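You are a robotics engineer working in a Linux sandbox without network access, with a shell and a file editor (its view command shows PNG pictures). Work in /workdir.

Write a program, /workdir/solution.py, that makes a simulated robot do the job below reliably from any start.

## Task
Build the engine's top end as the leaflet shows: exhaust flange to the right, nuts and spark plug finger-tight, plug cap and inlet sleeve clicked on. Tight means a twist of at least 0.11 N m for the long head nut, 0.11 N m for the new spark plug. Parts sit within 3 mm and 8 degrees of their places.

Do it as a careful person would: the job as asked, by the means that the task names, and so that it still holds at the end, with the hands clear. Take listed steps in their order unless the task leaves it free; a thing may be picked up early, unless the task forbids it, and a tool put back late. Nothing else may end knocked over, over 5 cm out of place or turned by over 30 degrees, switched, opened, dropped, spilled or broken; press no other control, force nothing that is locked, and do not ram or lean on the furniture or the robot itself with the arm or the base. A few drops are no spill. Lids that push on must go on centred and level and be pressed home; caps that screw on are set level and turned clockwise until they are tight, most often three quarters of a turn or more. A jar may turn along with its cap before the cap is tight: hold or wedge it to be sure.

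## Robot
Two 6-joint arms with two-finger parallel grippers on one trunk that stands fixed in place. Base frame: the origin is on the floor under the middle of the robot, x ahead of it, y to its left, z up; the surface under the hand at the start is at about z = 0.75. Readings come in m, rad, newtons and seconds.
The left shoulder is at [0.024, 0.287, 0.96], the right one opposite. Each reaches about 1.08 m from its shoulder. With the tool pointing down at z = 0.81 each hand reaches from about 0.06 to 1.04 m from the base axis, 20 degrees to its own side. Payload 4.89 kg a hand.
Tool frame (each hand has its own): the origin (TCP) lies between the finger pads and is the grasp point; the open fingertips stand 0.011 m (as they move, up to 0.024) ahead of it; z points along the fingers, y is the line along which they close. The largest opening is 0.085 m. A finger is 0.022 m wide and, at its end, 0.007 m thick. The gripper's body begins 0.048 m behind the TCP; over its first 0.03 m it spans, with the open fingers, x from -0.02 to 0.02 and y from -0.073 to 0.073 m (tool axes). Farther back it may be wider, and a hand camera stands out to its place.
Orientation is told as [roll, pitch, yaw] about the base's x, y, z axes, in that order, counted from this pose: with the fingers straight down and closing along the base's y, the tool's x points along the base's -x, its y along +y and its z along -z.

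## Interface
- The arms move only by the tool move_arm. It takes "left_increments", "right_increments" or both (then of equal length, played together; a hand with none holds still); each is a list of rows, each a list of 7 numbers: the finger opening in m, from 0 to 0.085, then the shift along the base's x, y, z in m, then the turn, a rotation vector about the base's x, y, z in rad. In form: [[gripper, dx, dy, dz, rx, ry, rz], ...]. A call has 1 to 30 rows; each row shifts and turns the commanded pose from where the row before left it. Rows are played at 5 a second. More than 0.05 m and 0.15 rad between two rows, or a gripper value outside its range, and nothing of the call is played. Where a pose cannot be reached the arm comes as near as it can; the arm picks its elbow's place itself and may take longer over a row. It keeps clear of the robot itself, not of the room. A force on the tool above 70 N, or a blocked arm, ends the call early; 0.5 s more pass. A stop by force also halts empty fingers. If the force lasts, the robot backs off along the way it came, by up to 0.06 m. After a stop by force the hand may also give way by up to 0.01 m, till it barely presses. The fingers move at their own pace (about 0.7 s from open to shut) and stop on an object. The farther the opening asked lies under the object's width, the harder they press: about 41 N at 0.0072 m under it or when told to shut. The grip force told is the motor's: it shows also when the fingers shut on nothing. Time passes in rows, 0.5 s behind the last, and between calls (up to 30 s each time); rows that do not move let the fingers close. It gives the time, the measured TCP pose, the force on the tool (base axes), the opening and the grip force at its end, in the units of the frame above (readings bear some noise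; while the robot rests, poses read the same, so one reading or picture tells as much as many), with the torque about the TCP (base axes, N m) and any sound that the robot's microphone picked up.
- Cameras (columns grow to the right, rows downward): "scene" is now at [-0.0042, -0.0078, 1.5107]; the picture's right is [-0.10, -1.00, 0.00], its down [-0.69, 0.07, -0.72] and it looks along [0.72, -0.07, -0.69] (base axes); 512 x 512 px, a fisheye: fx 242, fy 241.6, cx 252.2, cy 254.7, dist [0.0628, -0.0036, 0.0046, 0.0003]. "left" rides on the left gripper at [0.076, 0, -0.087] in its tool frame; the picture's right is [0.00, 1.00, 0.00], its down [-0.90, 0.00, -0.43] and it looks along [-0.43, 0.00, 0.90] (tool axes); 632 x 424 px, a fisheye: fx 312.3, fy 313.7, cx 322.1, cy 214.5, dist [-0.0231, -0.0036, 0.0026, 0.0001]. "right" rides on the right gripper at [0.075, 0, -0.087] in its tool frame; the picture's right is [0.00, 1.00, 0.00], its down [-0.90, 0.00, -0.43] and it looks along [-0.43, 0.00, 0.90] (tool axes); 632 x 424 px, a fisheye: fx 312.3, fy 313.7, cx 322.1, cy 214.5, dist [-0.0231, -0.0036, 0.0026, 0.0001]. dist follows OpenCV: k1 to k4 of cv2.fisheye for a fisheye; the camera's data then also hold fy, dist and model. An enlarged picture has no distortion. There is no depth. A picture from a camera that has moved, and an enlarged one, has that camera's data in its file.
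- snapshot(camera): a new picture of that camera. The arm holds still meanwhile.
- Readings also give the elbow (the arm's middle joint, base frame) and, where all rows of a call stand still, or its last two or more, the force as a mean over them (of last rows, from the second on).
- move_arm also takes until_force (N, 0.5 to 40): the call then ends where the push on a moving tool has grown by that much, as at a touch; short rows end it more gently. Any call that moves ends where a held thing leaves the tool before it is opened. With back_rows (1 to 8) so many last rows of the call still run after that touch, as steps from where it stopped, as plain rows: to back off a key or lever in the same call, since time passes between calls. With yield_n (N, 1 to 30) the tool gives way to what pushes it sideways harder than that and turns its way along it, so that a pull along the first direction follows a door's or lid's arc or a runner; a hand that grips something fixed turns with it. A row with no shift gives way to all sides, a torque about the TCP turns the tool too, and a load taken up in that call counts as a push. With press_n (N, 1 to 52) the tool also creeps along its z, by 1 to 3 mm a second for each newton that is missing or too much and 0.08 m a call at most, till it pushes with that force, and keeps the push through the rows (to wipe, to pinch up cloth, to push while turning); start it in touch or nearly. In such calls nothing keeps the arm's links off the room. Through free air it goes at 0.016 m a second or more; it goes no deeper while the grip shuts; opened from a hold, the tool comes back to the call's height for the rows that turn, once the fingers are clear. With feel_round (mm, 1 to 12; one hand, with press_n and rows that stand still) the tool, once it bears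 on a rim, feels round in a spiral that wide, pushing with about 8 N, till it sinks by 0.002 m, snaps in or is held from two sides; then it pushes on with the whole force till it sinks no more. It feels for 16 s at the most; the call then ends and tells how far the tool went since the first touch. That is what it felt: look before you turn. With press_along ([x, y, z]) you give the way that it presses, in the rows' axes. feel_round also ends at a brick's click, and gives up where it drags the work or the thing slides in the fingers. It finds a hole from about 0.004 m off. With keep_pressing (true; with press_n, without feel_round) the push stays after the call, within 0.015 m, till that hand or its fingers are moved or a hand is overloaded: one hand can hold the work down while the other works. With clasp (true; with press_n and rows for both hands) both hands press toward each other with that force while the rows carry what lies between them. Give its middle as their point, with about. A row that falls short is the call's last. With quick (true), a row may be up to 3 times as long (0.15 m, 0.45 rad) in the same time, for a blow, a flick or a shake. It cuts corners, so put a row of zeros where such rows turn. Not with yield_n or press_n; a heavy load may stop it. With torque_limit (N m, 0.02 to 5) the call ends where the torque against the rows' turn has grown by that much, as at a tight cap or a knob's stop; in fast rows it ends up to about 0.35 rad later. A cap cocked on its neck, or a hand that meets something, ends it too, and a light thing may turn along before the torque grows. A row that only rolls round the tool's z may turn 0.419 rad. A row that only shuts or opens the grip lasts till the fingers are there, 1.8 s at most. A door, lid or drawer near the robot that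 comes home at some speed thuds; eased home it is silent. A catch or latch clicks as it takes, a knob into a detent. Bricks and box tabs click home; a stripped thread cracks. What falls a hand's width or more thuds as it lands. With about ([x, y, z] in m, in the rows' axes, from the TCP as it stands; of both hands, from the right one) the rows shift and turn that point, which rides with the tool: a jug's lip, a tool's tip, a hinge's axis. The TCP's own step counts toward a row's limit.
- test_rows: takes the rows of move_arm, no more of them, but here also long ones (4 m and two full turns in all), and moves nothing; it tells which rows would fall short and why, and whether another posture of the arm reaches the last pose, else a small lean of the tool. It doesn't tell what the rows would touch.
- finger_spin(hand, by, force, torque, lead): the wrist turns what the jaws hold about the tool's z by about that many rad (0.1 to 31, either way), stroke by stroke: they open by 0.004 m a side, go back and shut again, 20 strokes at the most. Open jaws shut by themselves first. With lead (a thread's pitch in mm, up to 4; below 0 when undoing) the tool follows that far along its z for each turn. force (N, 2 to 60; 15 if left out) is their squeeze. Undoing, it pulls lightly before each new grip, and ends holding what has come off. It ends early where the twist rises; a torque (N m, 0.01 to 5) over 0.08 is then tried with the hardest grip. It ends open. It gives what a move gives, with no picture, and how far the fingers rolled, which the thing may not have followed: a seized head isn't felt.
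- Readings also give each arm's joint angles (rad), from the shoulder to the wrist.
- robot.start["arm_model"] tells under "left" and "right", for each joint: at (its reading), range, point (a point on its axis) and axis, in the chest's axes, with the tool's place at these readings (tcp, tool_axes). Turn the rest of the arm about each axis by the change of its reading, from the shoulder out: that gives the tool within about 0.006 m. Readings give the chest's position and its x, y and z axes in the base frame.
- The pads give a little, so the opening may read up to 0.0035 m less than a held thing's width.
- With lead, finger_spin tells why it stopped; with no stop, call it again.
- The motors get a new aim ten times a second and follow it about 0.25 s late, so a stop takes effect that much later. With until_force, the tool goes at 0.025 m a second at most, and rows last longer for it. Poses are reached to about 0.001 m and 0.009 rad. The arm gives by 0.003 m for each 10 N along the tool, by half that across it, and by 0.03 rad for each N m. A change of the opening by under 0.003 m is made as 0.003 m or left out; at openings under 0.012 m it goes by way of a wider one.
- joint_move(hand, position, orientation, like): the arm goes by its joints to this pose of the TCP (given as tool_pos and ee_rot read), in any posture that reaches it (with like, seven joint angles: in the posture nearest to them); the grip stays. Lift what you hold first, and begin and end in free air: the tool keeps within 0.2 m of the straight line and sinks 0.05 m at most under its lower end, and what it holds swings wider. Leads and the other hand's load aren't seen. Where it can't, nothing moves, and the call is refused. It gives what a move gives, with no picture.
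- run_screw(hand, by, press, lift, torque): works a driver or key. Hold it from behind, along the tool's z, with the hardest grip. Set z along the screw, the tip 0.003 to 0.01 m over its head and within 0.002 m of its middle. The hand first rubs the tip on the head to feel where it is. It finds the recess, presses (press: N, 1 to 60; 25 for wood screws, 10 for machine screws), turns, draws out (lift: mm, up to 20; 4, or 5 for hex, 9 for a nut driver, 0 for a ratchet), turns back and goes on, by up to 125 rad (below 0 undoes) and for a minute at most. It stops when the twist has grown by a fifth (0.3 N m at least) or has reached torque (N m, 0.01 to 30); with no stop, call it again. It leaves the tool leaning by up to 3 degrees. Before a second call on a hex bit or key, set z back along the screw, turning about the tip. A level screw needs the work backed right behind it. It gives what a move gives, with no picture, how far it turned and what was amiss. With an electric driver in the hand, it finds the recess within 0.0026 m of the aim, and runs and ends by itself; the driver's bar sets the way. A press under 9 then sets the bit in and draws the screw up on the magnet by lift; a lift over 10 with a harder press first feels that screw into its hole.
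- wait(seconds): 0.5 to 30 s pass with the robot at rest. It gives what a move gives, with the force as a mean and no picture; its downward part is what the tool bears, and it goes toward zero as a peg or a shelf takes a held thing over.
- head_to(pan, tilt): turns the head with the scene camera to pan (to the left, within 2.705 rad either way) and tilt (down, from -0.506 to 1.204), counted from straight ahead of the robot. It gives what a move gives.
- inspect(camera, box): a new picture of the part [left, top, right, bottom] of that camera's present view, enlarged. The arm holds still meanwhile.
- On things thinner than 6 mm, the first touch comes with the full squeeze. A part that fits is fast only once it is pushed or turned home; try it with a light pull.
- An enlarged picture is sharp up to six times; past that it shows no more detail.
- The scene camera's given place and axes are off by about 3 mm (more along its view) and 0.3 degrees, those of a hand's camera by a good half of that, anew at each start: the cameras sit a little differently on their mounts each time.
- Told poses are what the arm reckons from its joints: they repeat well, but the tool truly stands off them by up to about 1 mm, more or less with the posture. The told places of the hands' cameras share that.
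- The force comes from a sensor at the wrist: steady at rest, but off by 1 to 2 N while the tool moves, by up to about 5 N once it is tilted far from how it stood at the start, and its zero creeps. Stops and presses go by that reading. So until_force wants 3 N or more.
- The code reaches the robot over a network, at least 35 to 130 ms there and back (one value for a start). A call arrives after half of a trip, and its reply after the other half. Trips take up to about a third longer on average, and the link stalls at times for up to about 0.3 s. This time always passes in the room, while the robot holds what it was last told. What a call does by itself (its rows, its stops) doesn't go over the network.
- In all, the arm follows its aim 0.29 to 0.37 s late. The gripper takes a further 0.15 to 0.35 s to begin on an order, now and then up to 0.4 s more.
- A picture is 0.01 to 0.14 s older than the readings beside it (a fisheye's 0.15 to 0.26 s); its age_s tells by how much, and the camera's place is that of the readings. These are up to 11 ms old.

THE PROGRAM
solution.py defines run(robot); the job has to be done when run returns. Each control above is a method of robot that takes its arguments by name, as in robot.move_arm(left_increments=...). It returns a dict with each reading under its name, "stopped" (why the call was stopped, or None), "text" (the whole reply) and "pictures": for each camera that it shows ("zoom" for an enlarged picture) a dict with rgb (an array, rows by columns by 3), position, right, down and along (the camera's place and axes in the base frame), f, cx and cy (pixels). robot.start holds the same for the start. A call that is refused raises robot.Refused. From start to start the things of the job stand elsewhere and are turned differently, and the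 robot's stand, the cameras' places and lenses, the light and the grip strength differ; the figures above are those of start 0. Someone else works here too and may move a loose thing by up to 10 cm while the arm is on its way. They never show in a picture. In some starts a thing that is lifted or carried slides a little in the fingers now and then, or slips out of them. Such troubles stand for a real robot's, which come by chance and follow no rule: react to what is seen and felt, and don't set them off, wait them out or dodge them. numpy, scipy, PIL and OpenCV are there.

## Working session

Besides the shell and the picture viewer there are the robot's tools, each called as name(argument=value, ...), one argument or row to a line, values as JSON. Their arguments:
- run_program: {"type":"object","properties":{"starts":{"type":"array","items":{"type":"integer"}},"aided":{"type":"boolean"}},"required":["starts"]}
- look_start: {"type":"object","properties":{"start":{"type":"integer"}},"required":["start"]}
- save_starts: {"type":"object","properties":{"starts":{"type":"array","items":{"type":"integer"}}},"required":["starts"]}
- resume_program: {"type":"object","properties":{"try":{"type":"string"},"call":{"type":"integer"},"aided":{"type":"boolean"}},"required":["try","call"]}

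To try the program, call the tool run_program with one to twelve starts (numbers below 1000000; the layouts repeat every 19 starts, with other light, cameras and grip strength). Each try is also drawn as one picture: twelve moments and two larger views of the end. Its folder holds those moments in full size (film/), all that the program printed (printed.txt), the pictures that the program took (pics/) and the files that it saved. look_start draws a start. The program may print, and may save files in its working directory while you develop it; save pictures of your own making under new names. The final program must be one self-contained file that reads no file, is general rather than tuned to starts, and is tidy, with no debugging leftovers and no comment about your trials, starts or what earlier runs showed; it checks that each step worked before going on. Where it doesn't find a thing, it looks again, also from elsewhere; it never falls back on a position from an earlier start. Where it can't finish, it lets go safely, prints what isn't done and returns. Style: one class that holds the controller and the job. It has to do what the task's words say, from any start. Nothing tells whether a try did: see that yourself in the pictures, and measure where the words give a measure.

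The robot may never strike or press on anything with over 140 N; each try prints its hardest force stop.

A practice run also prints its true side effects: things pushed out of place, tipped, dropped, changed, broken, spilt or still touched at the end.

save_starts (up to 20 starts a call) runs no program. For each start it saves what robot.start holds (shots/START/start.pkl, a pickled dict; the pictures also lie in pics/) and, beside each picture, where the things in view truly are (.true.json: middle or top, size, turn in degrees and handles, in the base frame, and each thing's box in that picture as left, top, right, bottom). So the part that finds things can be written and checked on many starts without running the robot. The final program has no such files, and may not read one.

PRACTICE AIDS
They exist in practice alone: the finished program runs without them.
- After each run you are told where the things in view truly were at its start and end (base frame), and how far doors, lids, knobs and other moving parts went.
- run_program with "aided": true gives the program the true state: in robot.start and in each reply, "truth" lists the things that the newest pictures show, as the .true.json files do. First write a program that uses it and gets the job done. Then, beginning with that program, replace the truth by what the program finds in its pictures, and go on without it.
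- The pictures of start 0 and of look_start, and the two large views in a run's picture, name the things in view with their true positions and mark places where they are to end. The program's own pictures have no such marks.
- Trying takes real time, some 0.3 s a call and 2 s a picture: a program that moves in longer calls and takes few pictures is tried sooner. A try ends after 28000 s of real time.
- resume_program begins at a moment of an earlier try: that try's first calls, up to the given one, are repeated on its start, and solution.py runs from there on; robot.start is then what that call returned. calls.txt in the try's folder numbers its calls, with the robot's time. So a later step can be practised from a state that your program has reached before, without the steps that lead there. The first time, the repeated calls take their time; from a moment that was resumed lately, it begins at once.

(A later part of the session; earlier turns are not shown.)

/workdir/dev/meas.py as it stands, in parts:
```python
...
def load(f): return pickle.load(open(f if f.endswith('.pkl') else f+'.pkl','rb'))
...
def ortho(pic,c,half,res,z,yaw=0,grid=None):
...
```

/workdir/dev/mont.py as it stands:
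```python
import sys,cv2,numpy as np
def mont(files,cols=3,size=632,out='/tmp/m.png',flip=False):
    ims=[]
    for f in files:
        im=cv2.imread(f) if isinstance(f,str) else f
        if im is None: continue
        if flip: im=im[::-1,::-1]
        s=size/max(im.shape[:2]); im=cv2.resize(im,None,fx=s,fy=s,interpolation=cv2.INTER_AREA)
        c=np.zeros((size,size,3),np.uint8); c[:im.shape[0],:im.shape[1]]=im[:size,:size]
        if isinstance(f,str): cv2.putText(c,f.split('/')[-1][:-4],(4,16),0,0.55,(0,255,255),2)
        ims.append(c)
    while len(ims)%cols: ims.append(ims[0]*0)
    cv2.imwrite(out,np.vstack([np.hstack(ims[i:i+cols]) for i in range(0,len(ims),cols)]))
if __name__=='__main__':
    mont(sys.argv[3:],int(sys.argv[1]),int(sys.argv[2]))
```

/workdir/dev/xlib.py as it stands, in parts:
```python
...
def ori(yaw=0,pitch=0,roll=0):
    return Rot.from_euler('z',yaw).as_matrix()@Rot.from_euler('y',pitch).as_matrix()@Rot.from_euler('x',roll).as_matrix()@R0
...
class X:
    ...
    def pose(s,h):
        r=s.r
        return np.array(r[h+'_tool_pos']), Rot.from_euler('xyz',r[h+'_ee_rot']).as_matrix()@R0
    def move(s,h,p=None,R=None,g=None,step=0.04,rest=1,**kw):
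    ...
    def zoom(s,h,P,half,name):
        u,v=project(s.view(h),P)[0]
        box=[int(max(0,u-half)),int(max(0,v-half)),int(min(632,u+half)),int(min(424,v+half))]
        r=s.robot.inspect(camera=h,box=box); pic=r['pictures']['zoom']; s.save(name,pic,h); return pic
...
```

View /tmp/m.png

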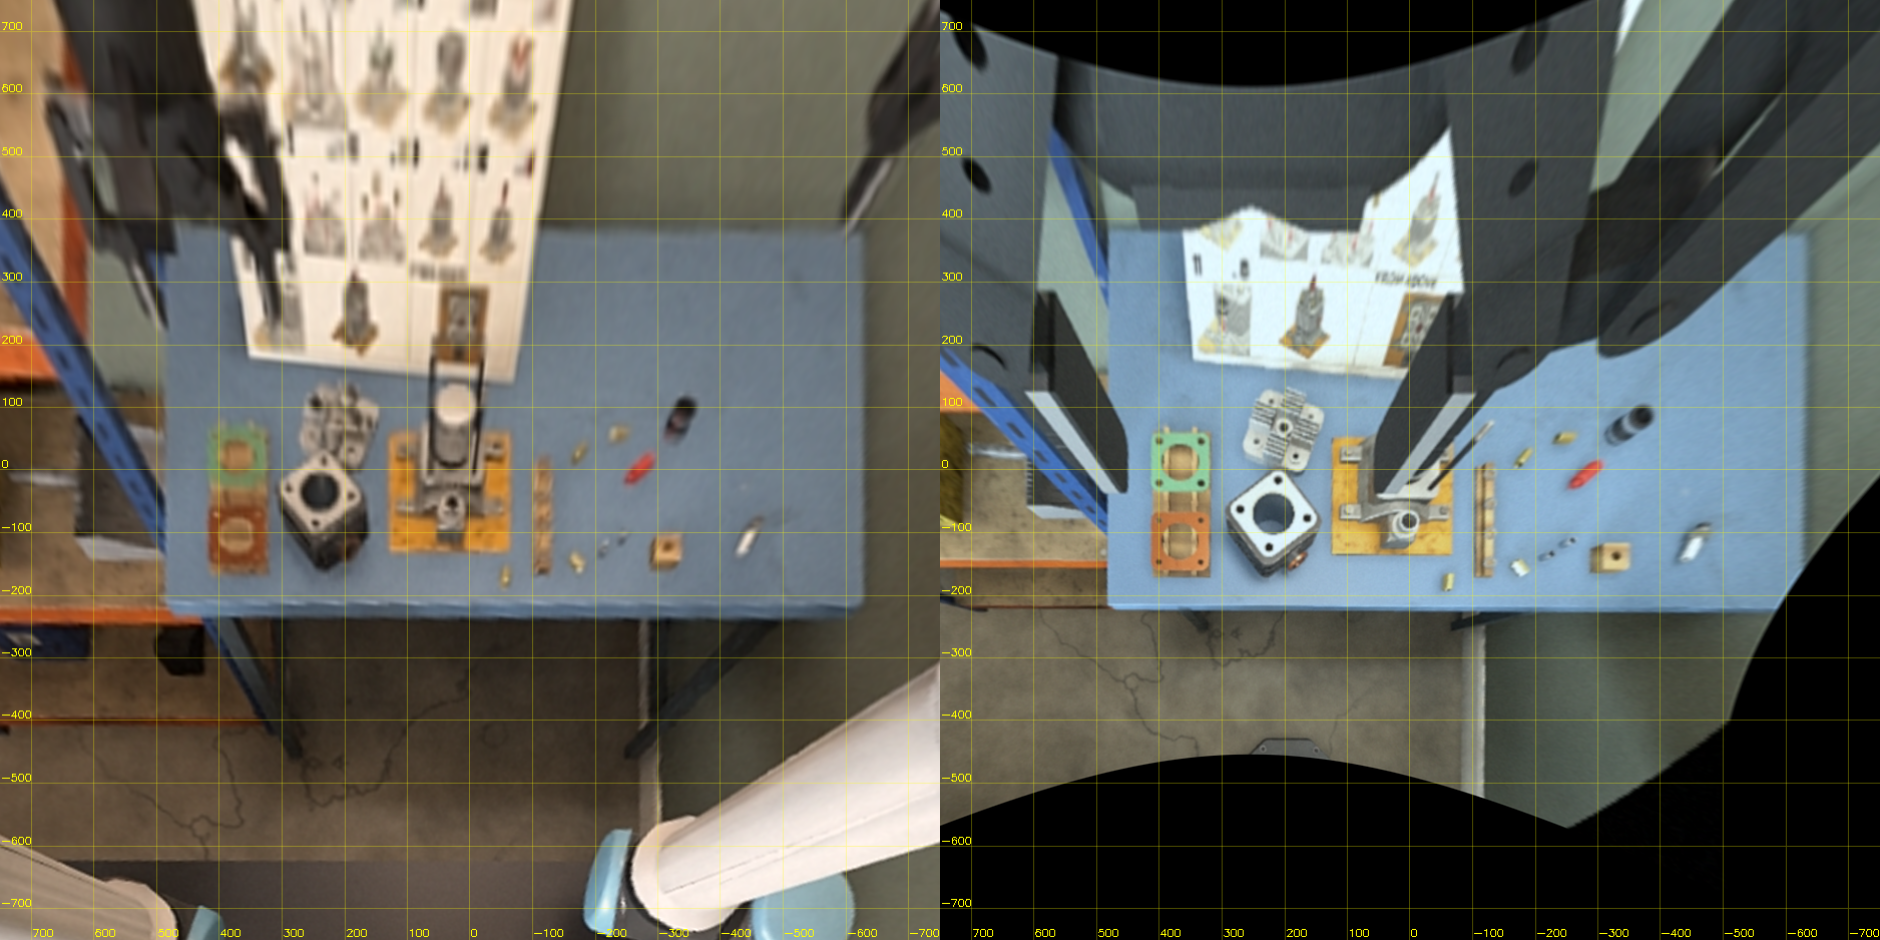

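```bash
cd /workdir && cat > solution.py <<'E'
import sys,time; sys.path.insert(0,'/workdir/dev')
from xlib import *
def run(robot):
    x=X(robot)
    def precise(h,p,R):
        for i in range(3):
            p1,R1=x.pose(h)
            print('   err',np.round((np.array(p)-p1)*1000,2),np.round(Rot.from_matrix(R@R1.T).as_rotvec()*1000,1), x.r[h+'_force'])
            if i<2: x.move(h,p,R,rest=0)
    def aim(h,P,R,dist,ang):
        t,C,k=x.cam[h]
        d=R@C@np.array([0,np.sin(ang),np.cos(ang)])
        p=np.array(P)-d*dist-R@t
        x.move(h,p,R); return p
    x.move('left',[0.45,0.33,1.10])
    E=np.array([0.7747,-0.0715,0.90])
    k=0
    for yaw,pitch in [(0,0),(0.8,0),(1.57,0),(2.3,0),(0.8,0.25),(0,0.3),(-0.8,0),(-1.57,0),(-2.3,0),(-1.2,-0.25),(0,-0.4)]:
        R=ori(yaw,pitch)
        p=aim('right',E,R,0.17,-0.2)
        if k<4: precise('right',p,R)
        x.zoom('right',E-[0,0,0.02],135,f'e{k}'); k+=1
    # fingers and touch heights
    for g in (0.0,0.012,0.025,0.04,0.06):
        x.move('right',[0.7747,-0.0715+(g/2+0.0035 if g>0.03 else 0),0.93],ori(),g=g,rest=3)
        x.zoom('right',x.pose('right')[0]+[0,0,-0.012],110,f'f{int(g*1000)}')
        x.move('right',x.pose('right')[0]*[1,1,0]+[0,0,0.89],ori())
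        r=x.move('right',x.pose('right')[0]-[0,0,0.02],step=0.001,rest=0,until_force=3)
        print(g,r['right_finger_gap'],r['right_tool_pos'],r['right_force'])
        x.move('right',x.pose('right')[0]*[1,1,0]+[0,0,0.95],ori())
    x.move('right',[0.7,-0.3,1.0],ori(),g=0.085)
    for n,P,half in [('wash',[0.697,-0.218,0.763],53),('nut',[0.646,-0.271,0.756],53),('dowel',[0.664,-0.312,0.758],53),('plug',[0.683,-0.541,0.76],90),('cap',[0.788,-0.367,0.76],70),('block',[0.66,-0.41,0.76],70),('sleeve',[0.86,-0.43,0.766],70)]:
        for j,(yaw,pitch,ang) in enumerate([(0,0,-0.42),(0,-0.7,-0.0),(2.2,-0.5,0)]):
            if n in('wash','plug') and j==2: yaw=-2.0 if n=='plug' else 1.2
            if n=='plug' and j==2: pitch=-0.1
            R=ori(yaw,pitch)
            x.move('right',x.pose('right')[0]*[1,1,0]+[0,0,0.9],R)
            aim('right',P,R,0.19,ang-0.15*(j>0)); x.zoom('right',P,half,n+str(j))
    x.move('right',[0.6,-0.4,1.05],ori())
    k=0
    for yaw,pitch in [(0,0),(1.57,0),(-1.57,0),(0,-0.4)]:
        aim('left',E,ori(yaw,pitch),0.17,-0.2); x.zoom('left',E-[0,0,0.02],135,f'le{k}'); k+=1
    for n,P,half,d in [('head',[0.855,0.105,0.77],110,0.22),('barrel',[0.687,0.119,0.8],120,0.24),('cg',[0.682,0.265,0.763],110,0.2),('gg',[0.805,0.265,0.763],110,0.2)]:
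        for j,(yaw,pitch,ang) in enumerate([(0,0,-0.3),(0,-0.7,-0.15),(1.3,-0.5,-0.15)]):
            if n=='gg' and j==0: ang=0.0
            if n=='gg' and j==2: continue
            if n=='head' and j==1: pitch=-0.3
            if n=='head' and j==2: pitch=-0.2
            R=ori(yaw,pitch)
            x.move('left',x.pose('left')[0]*[1,1,0]+[0,0,0.96],R)
            t,C,_=x.cam['left']; p=np.array(P)-R@C@np.array([0,np.sin(ang),np.cos(ang)])*d-R@t
            x.move('left',[p[0],p[1],0.96],R)
            aim('left',P,R,d,ang); x.zoom('left',P,half,n+str(j))
E
```

```text
(no output)
```

run_program(
  starts=[0],
)

```text
start 0: the program ran to its end; ended at 276 s after 173 calls; force stops 0; side effects: none; picture: runs/004_start0/film.png
truly, at the start (base frame, m): green foot gasket middle [0.805, 0.265, 0.763], turned -90.0 degrees; cylinder barrel middle [0.687, 0.119, 0.785], turned -142.0 degrees; copper head gasket middle [0.682, 0.265, 0.763], turned -90.0 degrees; cylinder head middle [0.855, 0.105, 0.765], turned 160.0 degrees; hollow dowel middle [0.664, -0.312, 0.758], turned -89.0 degrees; hollow dowel middle [0.685, -0.345, 0.758], turned 71.0 degrees; head washer middle [0.743, -0.218, 0.763], turned -90.0 degrees; head washer middle [0.651, -0.218, 0.763], turned -90.0 degrees; head washer middle [0.697, -0.218, 0.763], turned -90.0 degrees; head washer middle [0.789, -0.218, 0.763], turned -90.0 degrees; long head nut middle [0.622, -0.158, 0.756], turned 84.0 degrees; long head nut middle [0.646, -0.271, 0.756], turned 130.0 degrees; long head nut middle [0.85, -0.34, 0.756], turned 0.0 degrees; long head nut middle [0.819, -0.275, 0.756], turned 53.0 degrees; new spark plug middle [0.683, -0.541, 0.76], turned -117.0 degrees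; red plug cap middle [0.788, -0.367, 0.76], turned -49.0 degrees
truly, at the end (base frame, m): green foot gasket middle [0.805, 0.265, 0.763], turned -90.0 degrees; cylinder barrel middle [0.687, 0.119, 0.785], turned -142.0 degrees; copper head gasket middle [0.682, 0.265, 0.763], turned -90.0 degrees; cylinder head middle [0.855, 0.105, 0.765], turned 160.0 degrees; hollow dowel middle [0.664, -0.312, 0.758], turned -89.0 degrees; hollow dowel middle [0.685, -0.345, 0.758], turned 71.0 degrees; head washer middle [0.743, -0.218, 0.763], turned -90.0 degrees; head washer middle [0.651, -0.218, 0.763], turned -90.0 degrees; head washer middle [0.697, -0.218, 0.763], turned -90.0 degrees; head washer middle [0.789, -0.218, 0.763], turned -90.0 degrees; long head nut middle [0.622, -0.158, 0.756], turned 84.0 degrees; long head nut middle [0.646, -0.271, 0.756], turned 130.0 degrees; long head nut middle [0.85, -0.34, 0.756], turned 0.0 degrees; long head nut middle [0.819, -0.275, 0.756], turned 53.0 degrees; new spark plug middle [0.683, -0.541, 0.76], turned -117.0 degrees; red plug cap middle [0.788, -0.367, 0.76], turned -49.0 degrees
   err [-0.06  0.24  0.43] [ 0.  0. -2.] [-0.1, -0.1, -0.5]
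   err [-0.06  0.54  0.43] [0. 0. 0.] [-0.1, -0.1, -0.3]
   err [-0.06  0.54 -0.67] [0. 0. 0.] [0.1, -0.2, -0.4]
   err [-0.14 -0.87 -0.27] [0. 0. 1.] [0.2, -0.1, -0.6]
   err [ 0.06  0.33 -0.27] [0. 0. 2.] [0.3, 0.2, -0.2]
   err [-0.04  0.23  0.83] [0. 0. 2.] [0.2, 0.3, -0.3]
   err [-0.21  0.14 -0.07] [ 0.  0. -6.] [0.2, 0.2, 0.0]
   err [ 0.69  0.04 -0.17] [0. 0. 2.] [0.5, -0.1, -0.2]
   err [-0.31 -0.06 -0.27] [0. 0. 2.] [0.2, 0.0, -0.3]
   err [-0.26 -0.2   0.43] [-1.3  1.5 -2. ] [0.5, 0.3, -0.8]
   err [-0.26 -0.3   0.53] [0. 0. 0.] [0.6, 0.3, -0.6]
   err [ 0.64 -0.   -0.57] [0. 0. 0.] [0.4, -0.4, -0.5]
STOP stopped in row 8 (right hand): the force on the tool changed by as much as was asked; the commanded pose now lies on the row's line, as far along as the tool got
0.0 0.0 [0.775, -0.0708, 0.8841] [0.4, 0.4, 0.7]
STOP stopped in row 8 (right hand): the force on the tool changed by as much as was asked; the commanded pose now lies on the row's line, as far along as the tool got
0.012 0.012 [0.7751, -0.0718, 0.8843] [0.0, 0.4, 0.6]
STOP stopped in row 10 (right hand): the force on the tool changed by as much as was asked; the commanded pose now lies on the row's line, as far along as the tool got
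0.025 0.0248 [0.7749, -0.0709, 0.8838] [0.6, 0.3, 0.7]
STOP stopped in row 11 (right hand): the force on the tool changed by as much as was asked; the commanded pose now lies on the row's line, as far along as the tool got
0.04 0.04 [0.7748, -0.047, 0.8825] [0.4, -0.6, 0.3]
STOP stopped in row 14 (right hand): the force on the tool changed by as much as was asked; the commanded pose now lies on the row's line, as far along as the tool got
0.06 0.06 [0.7745, -0.0386, 0.8787] [0.2, -0.3, 1.4]
STOP stopped in row 5 (left hand): the arm was blocked (forearm on something outside); the commanded pose is now the measured one
STOP stopped in row 3 (left hand): the arm was blocked; the commanded pose is now the measured one
```

```bash
cd /workdir/runs/004_start0; cat printed.txt | cut -c1-200
```

```text
   err [-0.06  0.24  0.43] [ 0.  0. -2.] [-0.1, -0.1, -0.5]
   err [-0.06  0.54  0.43] [0. 0. 0.] [-0.1, -0.1, -0.3]
   err [-0.06  0.54 -0.67] [0. 0. 0.] [0.1, -0.2, -0.4]
   err [-0.14 -0.87 -0.27] [0. 0. 1.] [0.2, -0.1, -0.6]
   err [ 0.06  0.33 -0.27] [0. 0. 2.] [0.3, 0.2, -0.2]
   err [-0.04  0.23  0.83] [0. 0. 2.] [0.2, 0.3, -0.3]
   err [-0.21  0.14 -0.07] [ 0.  0. -6.] [0.2, 0.2, 0.0]
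   err [ 0.69  0.04 -0.17] [0. 0. 2.] [0.5, -0.1, -0.2]
   err [-0.31 -0.06 -0.27] [0. 0. 2.] [0.2, 0.0, -0.3]
   err [-0.26 -0.2   0.43] [-1.3  1.5 -2. ] [0.5, 0.3, -0.8]
   err [-0.26 -0.3   0.53] [0. 0. 0.] [0.6, 0.3, -0.6]
   err [ 0.64 -0.   -0.57] [0. 0. 0.] [0.4, -0.4, -0.5]
STOP stopped in row 8 (right hand): the force on the tool changed by as much as was asked; the commanded pose now lies on the row's line, as far along as the tool got
0.0 0.0 [0.775, -0.0708, 0.8841] [0.4, 0.4, 0.7]
STOP stopped in row 8 (right hand): the force on the tool changed by as much as was asked; the commanded pose now lies on the row's line, as far along as the tool got
0.012 0.012 [0.7751, -0.0718, 0.8843] [0.0, 0.4, 0.6]
STOP stopped in row 10 (right hand): the force on the tool changed by as much as was asked; the commanded pose now lies on the row's line, as far along as the tool got
0.025 0.0248 [0.7749, -0.0709, 0.8838] [0.6, 0.3, 0.7]
STOP stopped in row 11 (right hand): the force on the tool changed by as much as was asked; the commanded pose now lies on the row's line, as far along as the tool got
0.04 0.04 [0.7748, -0.047, 0.8825] [0.4, -0.6, 0.3]
STOP stopped in row 14 (right hand): the force on the tool changed by as much as was asked; the commanded pose now lies on the row's line, as far along as the tool got
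0.06 0.06 [0.7745, -0.0386, 0.8787] [0.2, -0.3, 1.4]
STOP stopped in row 5 (left hand): the arm was blocked (forearm on something outside); the commanded pose is now the measured one
STOP stopped in row 3 (left hand): the arm was blocked; the commanded pose is now the measured one
```

```bash
cd /workdir/runs/004_start0; tail -42 calls.txt | awk '{printf "%s | ", $0}'; python3 - <<'E'
import sys; sys.path.insert(0,'/workdir/dev')
from meas import *
for n in 'head0 head1 head2 barrel0 barrel1 barrel2 cg0 cg1 cg2 gg0 gg1'.split():
    p=load(n); print(n,p['tool'][0],p['tool'][1][:,2])
E
python3 ../../dev/mont.py 4 480 head0.png head1.png head2.png barrel0.png barrel1.png barrel2.png cg1.png gg0.png f0.png f12.png f40.png e1.png
```

```text
132 217.7 s move_arm | 133 217.7 s inspect | 134 219.3 s move_arm | 135 220.7 s move_arm | 136 222.0 s move_arm | 137 222.1 s inspect | 138 225.3 s move_arm | 139 226.4 s move_arm | 140 227.8 s move_arm | 141 227.9 s inspect | 142 231.1 s move_arm | 143 232.8 s move_arm | 144 234.0 s move_arm | 145 234.1 s inspect | 146 236.3 s move_arm | 147 238.0 s move_arm | 148 239.3 s move_arm | 149 239.4 s inspect | 150 242.6 s move_arm | 151 244.2 s move_arm | 152 245.3 s move_arm | 153 245.4 s inspect | 154 248.8 s move_arm | 155 251.0 s move_arm | 156 252.5 s move_arm | 157 252.6 s inspect | 158 254.8 s move_arm | 159 256.4 s move_arm | 160 257.9 s move_arm | 161 258.0 s inspect | 162 261.4 s move_arm | 163 262.7 s move_arm | 164 264.3 s move_arm | 165 264.4 s inspect | 166 267.8 s move_arm | 167 270.2 s move_arm | 168 271.4 s move_arm | 169 271.5 s inspect | 170 273.6 s move_arm | 171 274.8 s move_arm | 172 276.3 s move_arm | 173 276.4 s inspect | head0 [0.899  0.1048 0.9014] [ 0.002 -0.002 -1.   ]
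head1 [0.8311 0.1042 0.8925] [ 0.2936  0.003  -0.9559]
head2 [0.8524 0.0928 0.8939] [ 0.0592  0.1958 -0.9788]
barrel0 [0.7287 0.1182 0.951 ] [-0.003  0.002 -1.   ]
barrel1 [0.5992 0.1187 0.9131] [ 0.6442 -0.0043 -0.7648]
barrel2 [0.6702 0.058  0.9288] [ 0.1342  0.4612 -0.8771]
cg0 [0.73   0.2644 0.874 ] [-0.005  0.002 -1.   ]
cg1 [0.6283 0.2642 0.8539] [ 0.648  -0.0089 -0.7616]
cg2 [0.6737 0.2324 0.8624] [ 0.1251  0.4583 -0.88  ]
gg0 [0.7746 0.2597 0.9258] [-0.002 -0.003 -1.   ]
gg1 [0.7512 0.2644 0.8542] [ 0.6442  0.     -0.7648]
```

View /tmp/m.png

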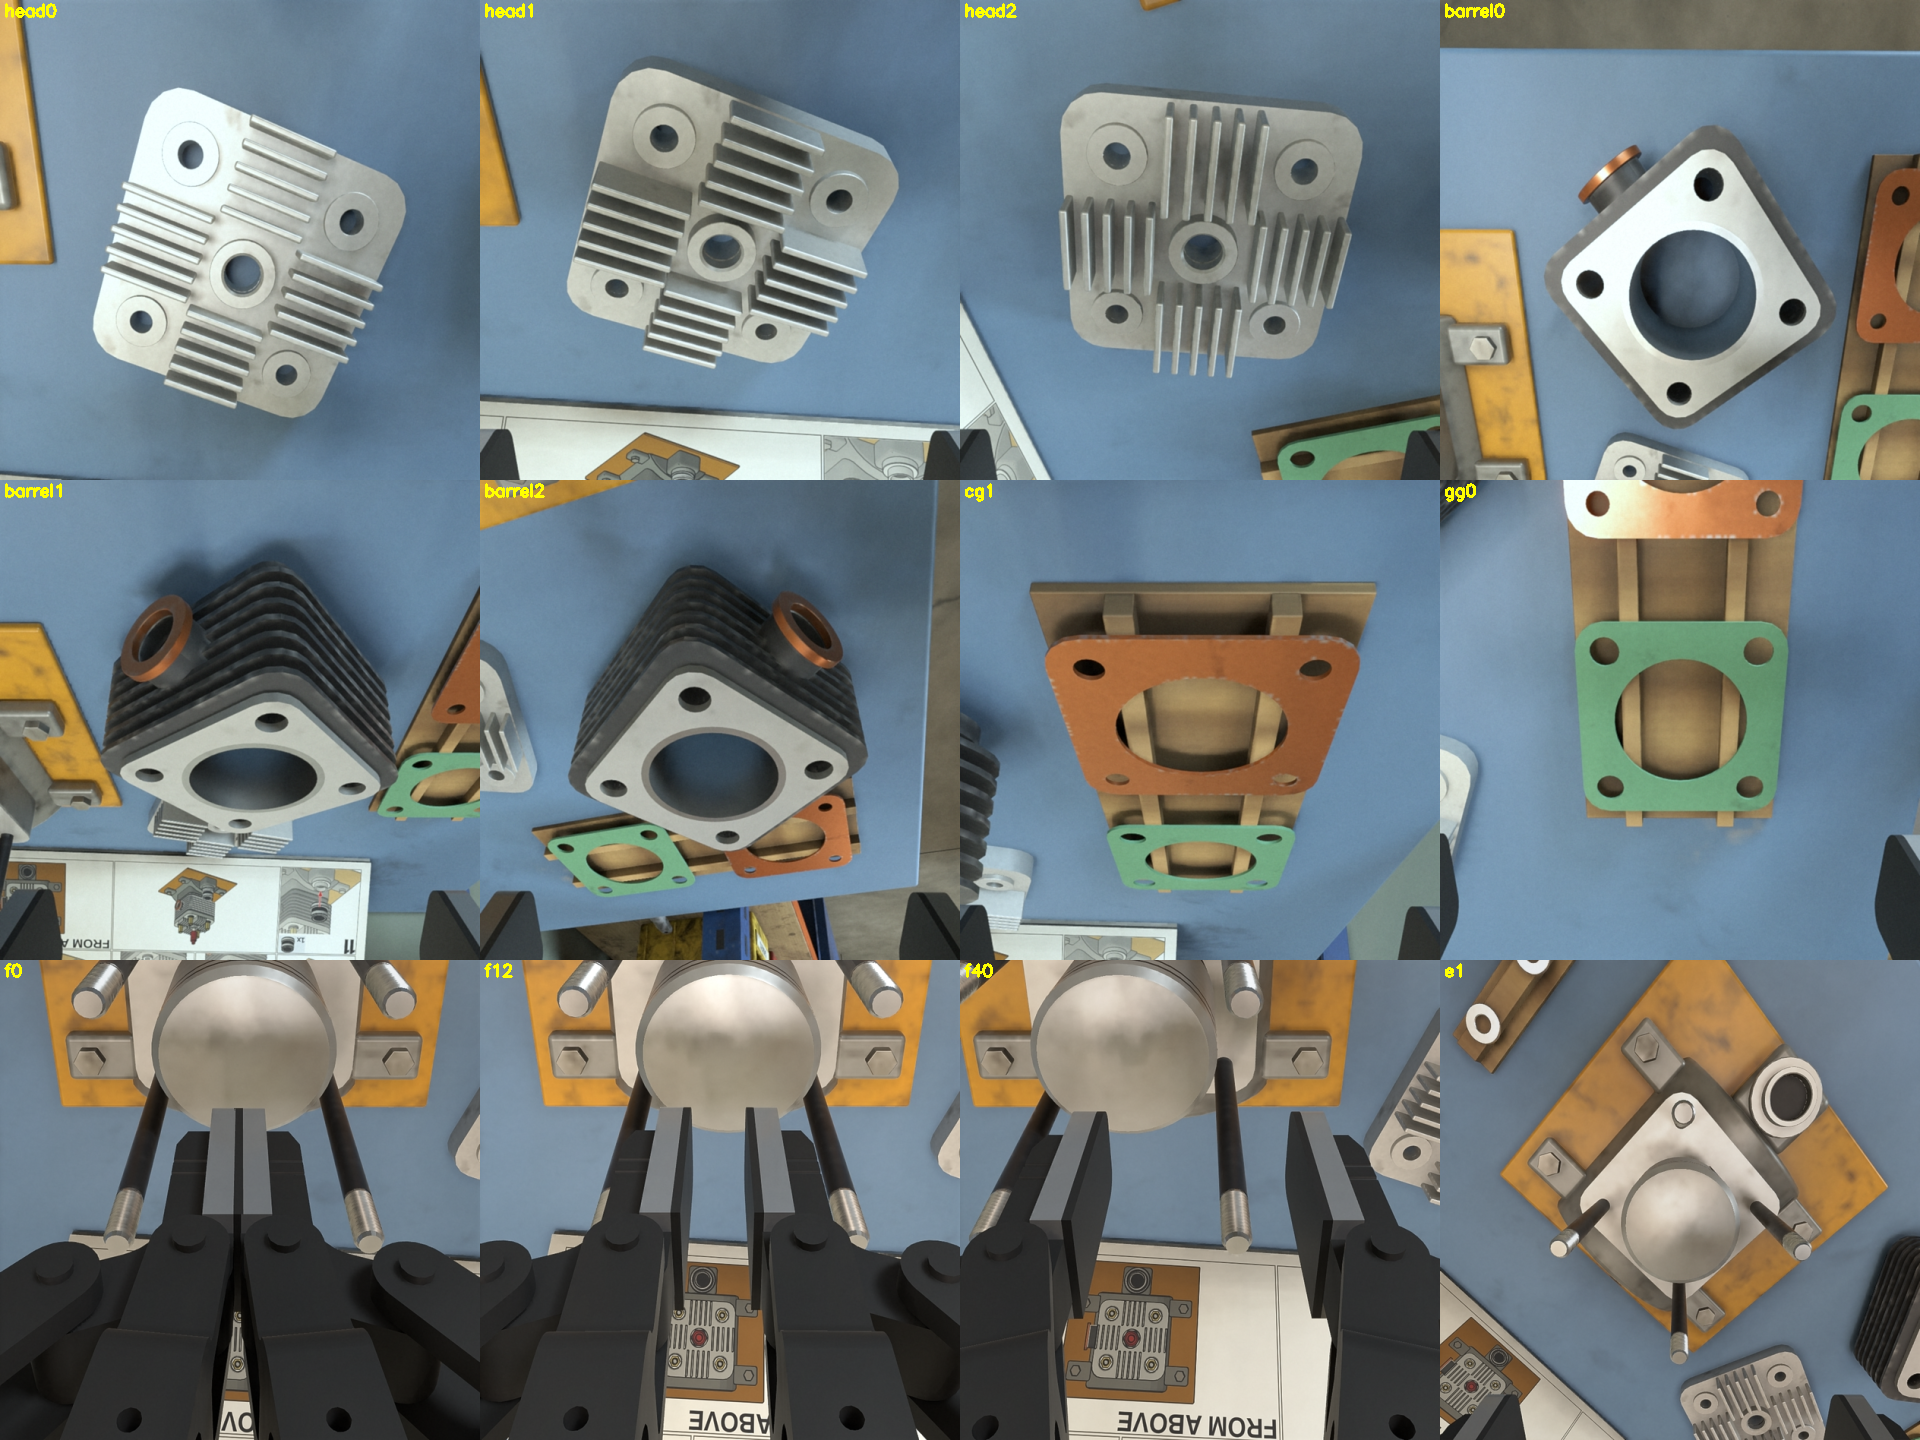

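```bash
cd /workdir && python3 - <<'E'
import sys; sys.path.insert(0,'/workdir/dev')
from meas import *
from mont import mont
ims=[]
for s,c,sh in [(0,'scene',(0,0)),(13,'left',(0.05,0.1)),(9,'left',(0,0.1)),(7,'left',(0.05,-0.05)),(0,'left',(0,0)),(13,'scene',(0.05,0.1))]:
    d=pickle.load(open(f'shots/{s}/start.pkl','rb'))['pictures'][c]
    d['position']=d['position']-[sh[0],sh[1],0]
    print(d['position'])
    ims.append(ortho(d,[0.75,0.42],0.2,0.0008,0.95 if c=='scene' else 0.8,grid=0.05))
mont(ims,3,500)
print(load('runs/003_start0/gg')['tool'][0])
E
```

```text
[-0.0042 -0.0078  1.5107]
[0.5673 0.2558 1.1529]
[0.5878 0.257  1.1642]
[0.3444 0.1238 1.2378]
[0.4625 0.1541 1.2105]
[-0.0604 -0.11    1.5011]
[0.767  0.2931 0.93  ]
```

View /tmp/m.png

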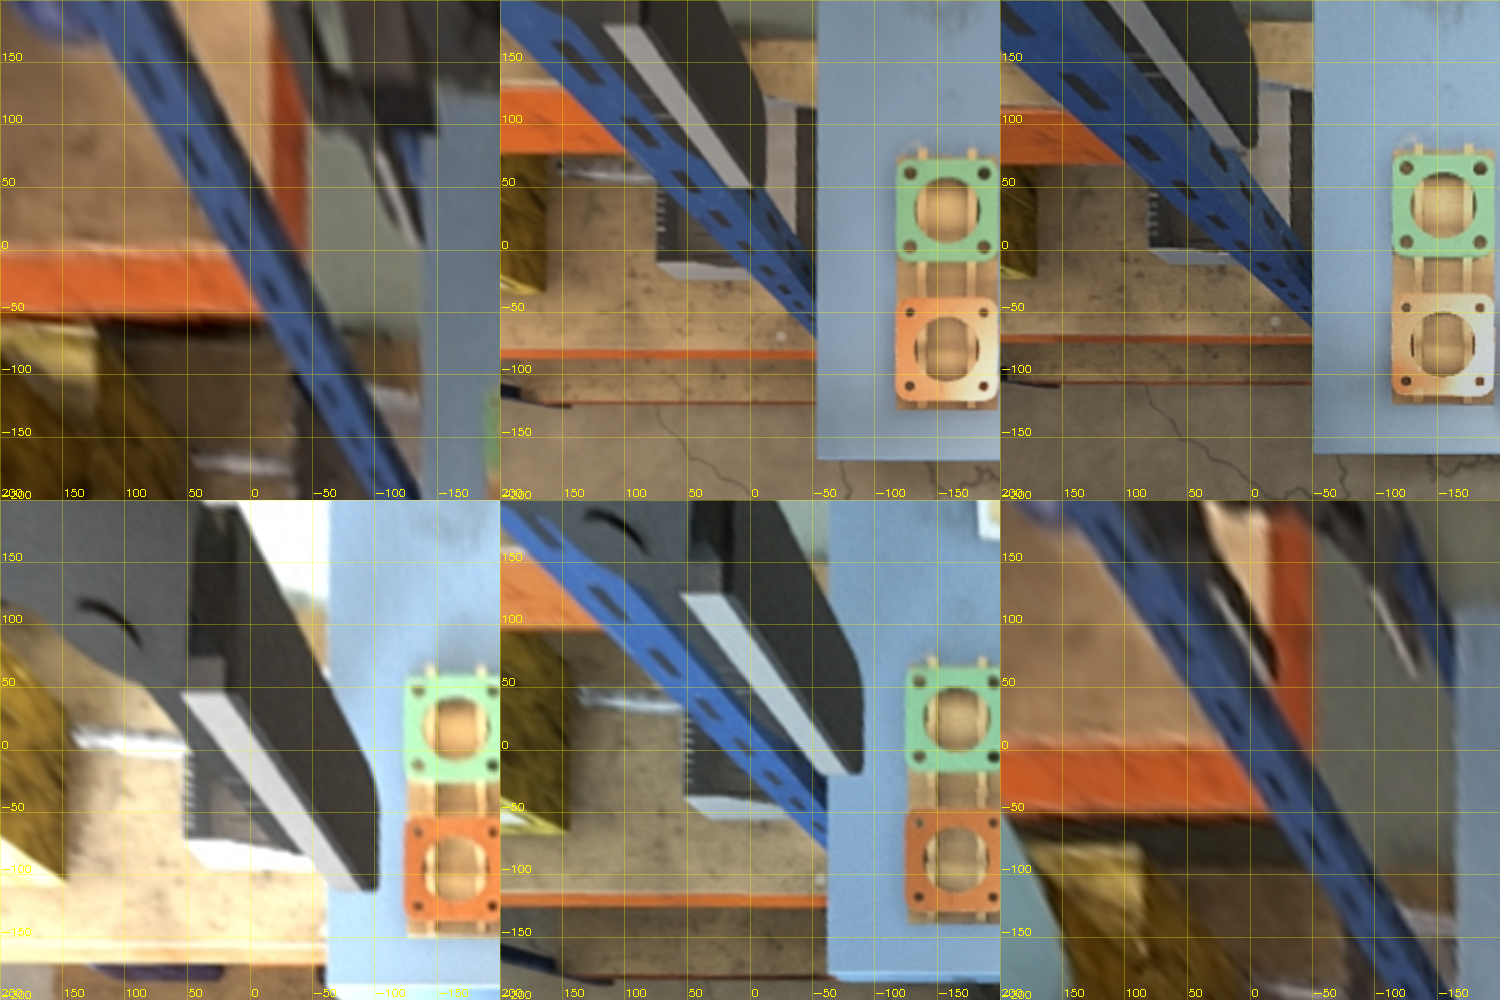

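```bash
cd /workdir/runs/004_start0; python3 ../../dev/mont.py 3 632 e0.png e2.png e10.png; cp /tmp/m.png /tmp/m1.png;  python3 ../../dev/mont.py 6 316 nut1.png nut2.png dowel0.png dowel1.png wash1.png plug0.png plug1.png plug2.png cap1.png cap2.png sleeve1.png block1.png; python3 -c "
import cv2,numpy as np
cv2.imwrite('/tmp/m.png',np.vstack([cv2.imread('/tmp/m1.png'),cv2.imread('/tmp/m.png')]))"
```

```text
(no output)
```

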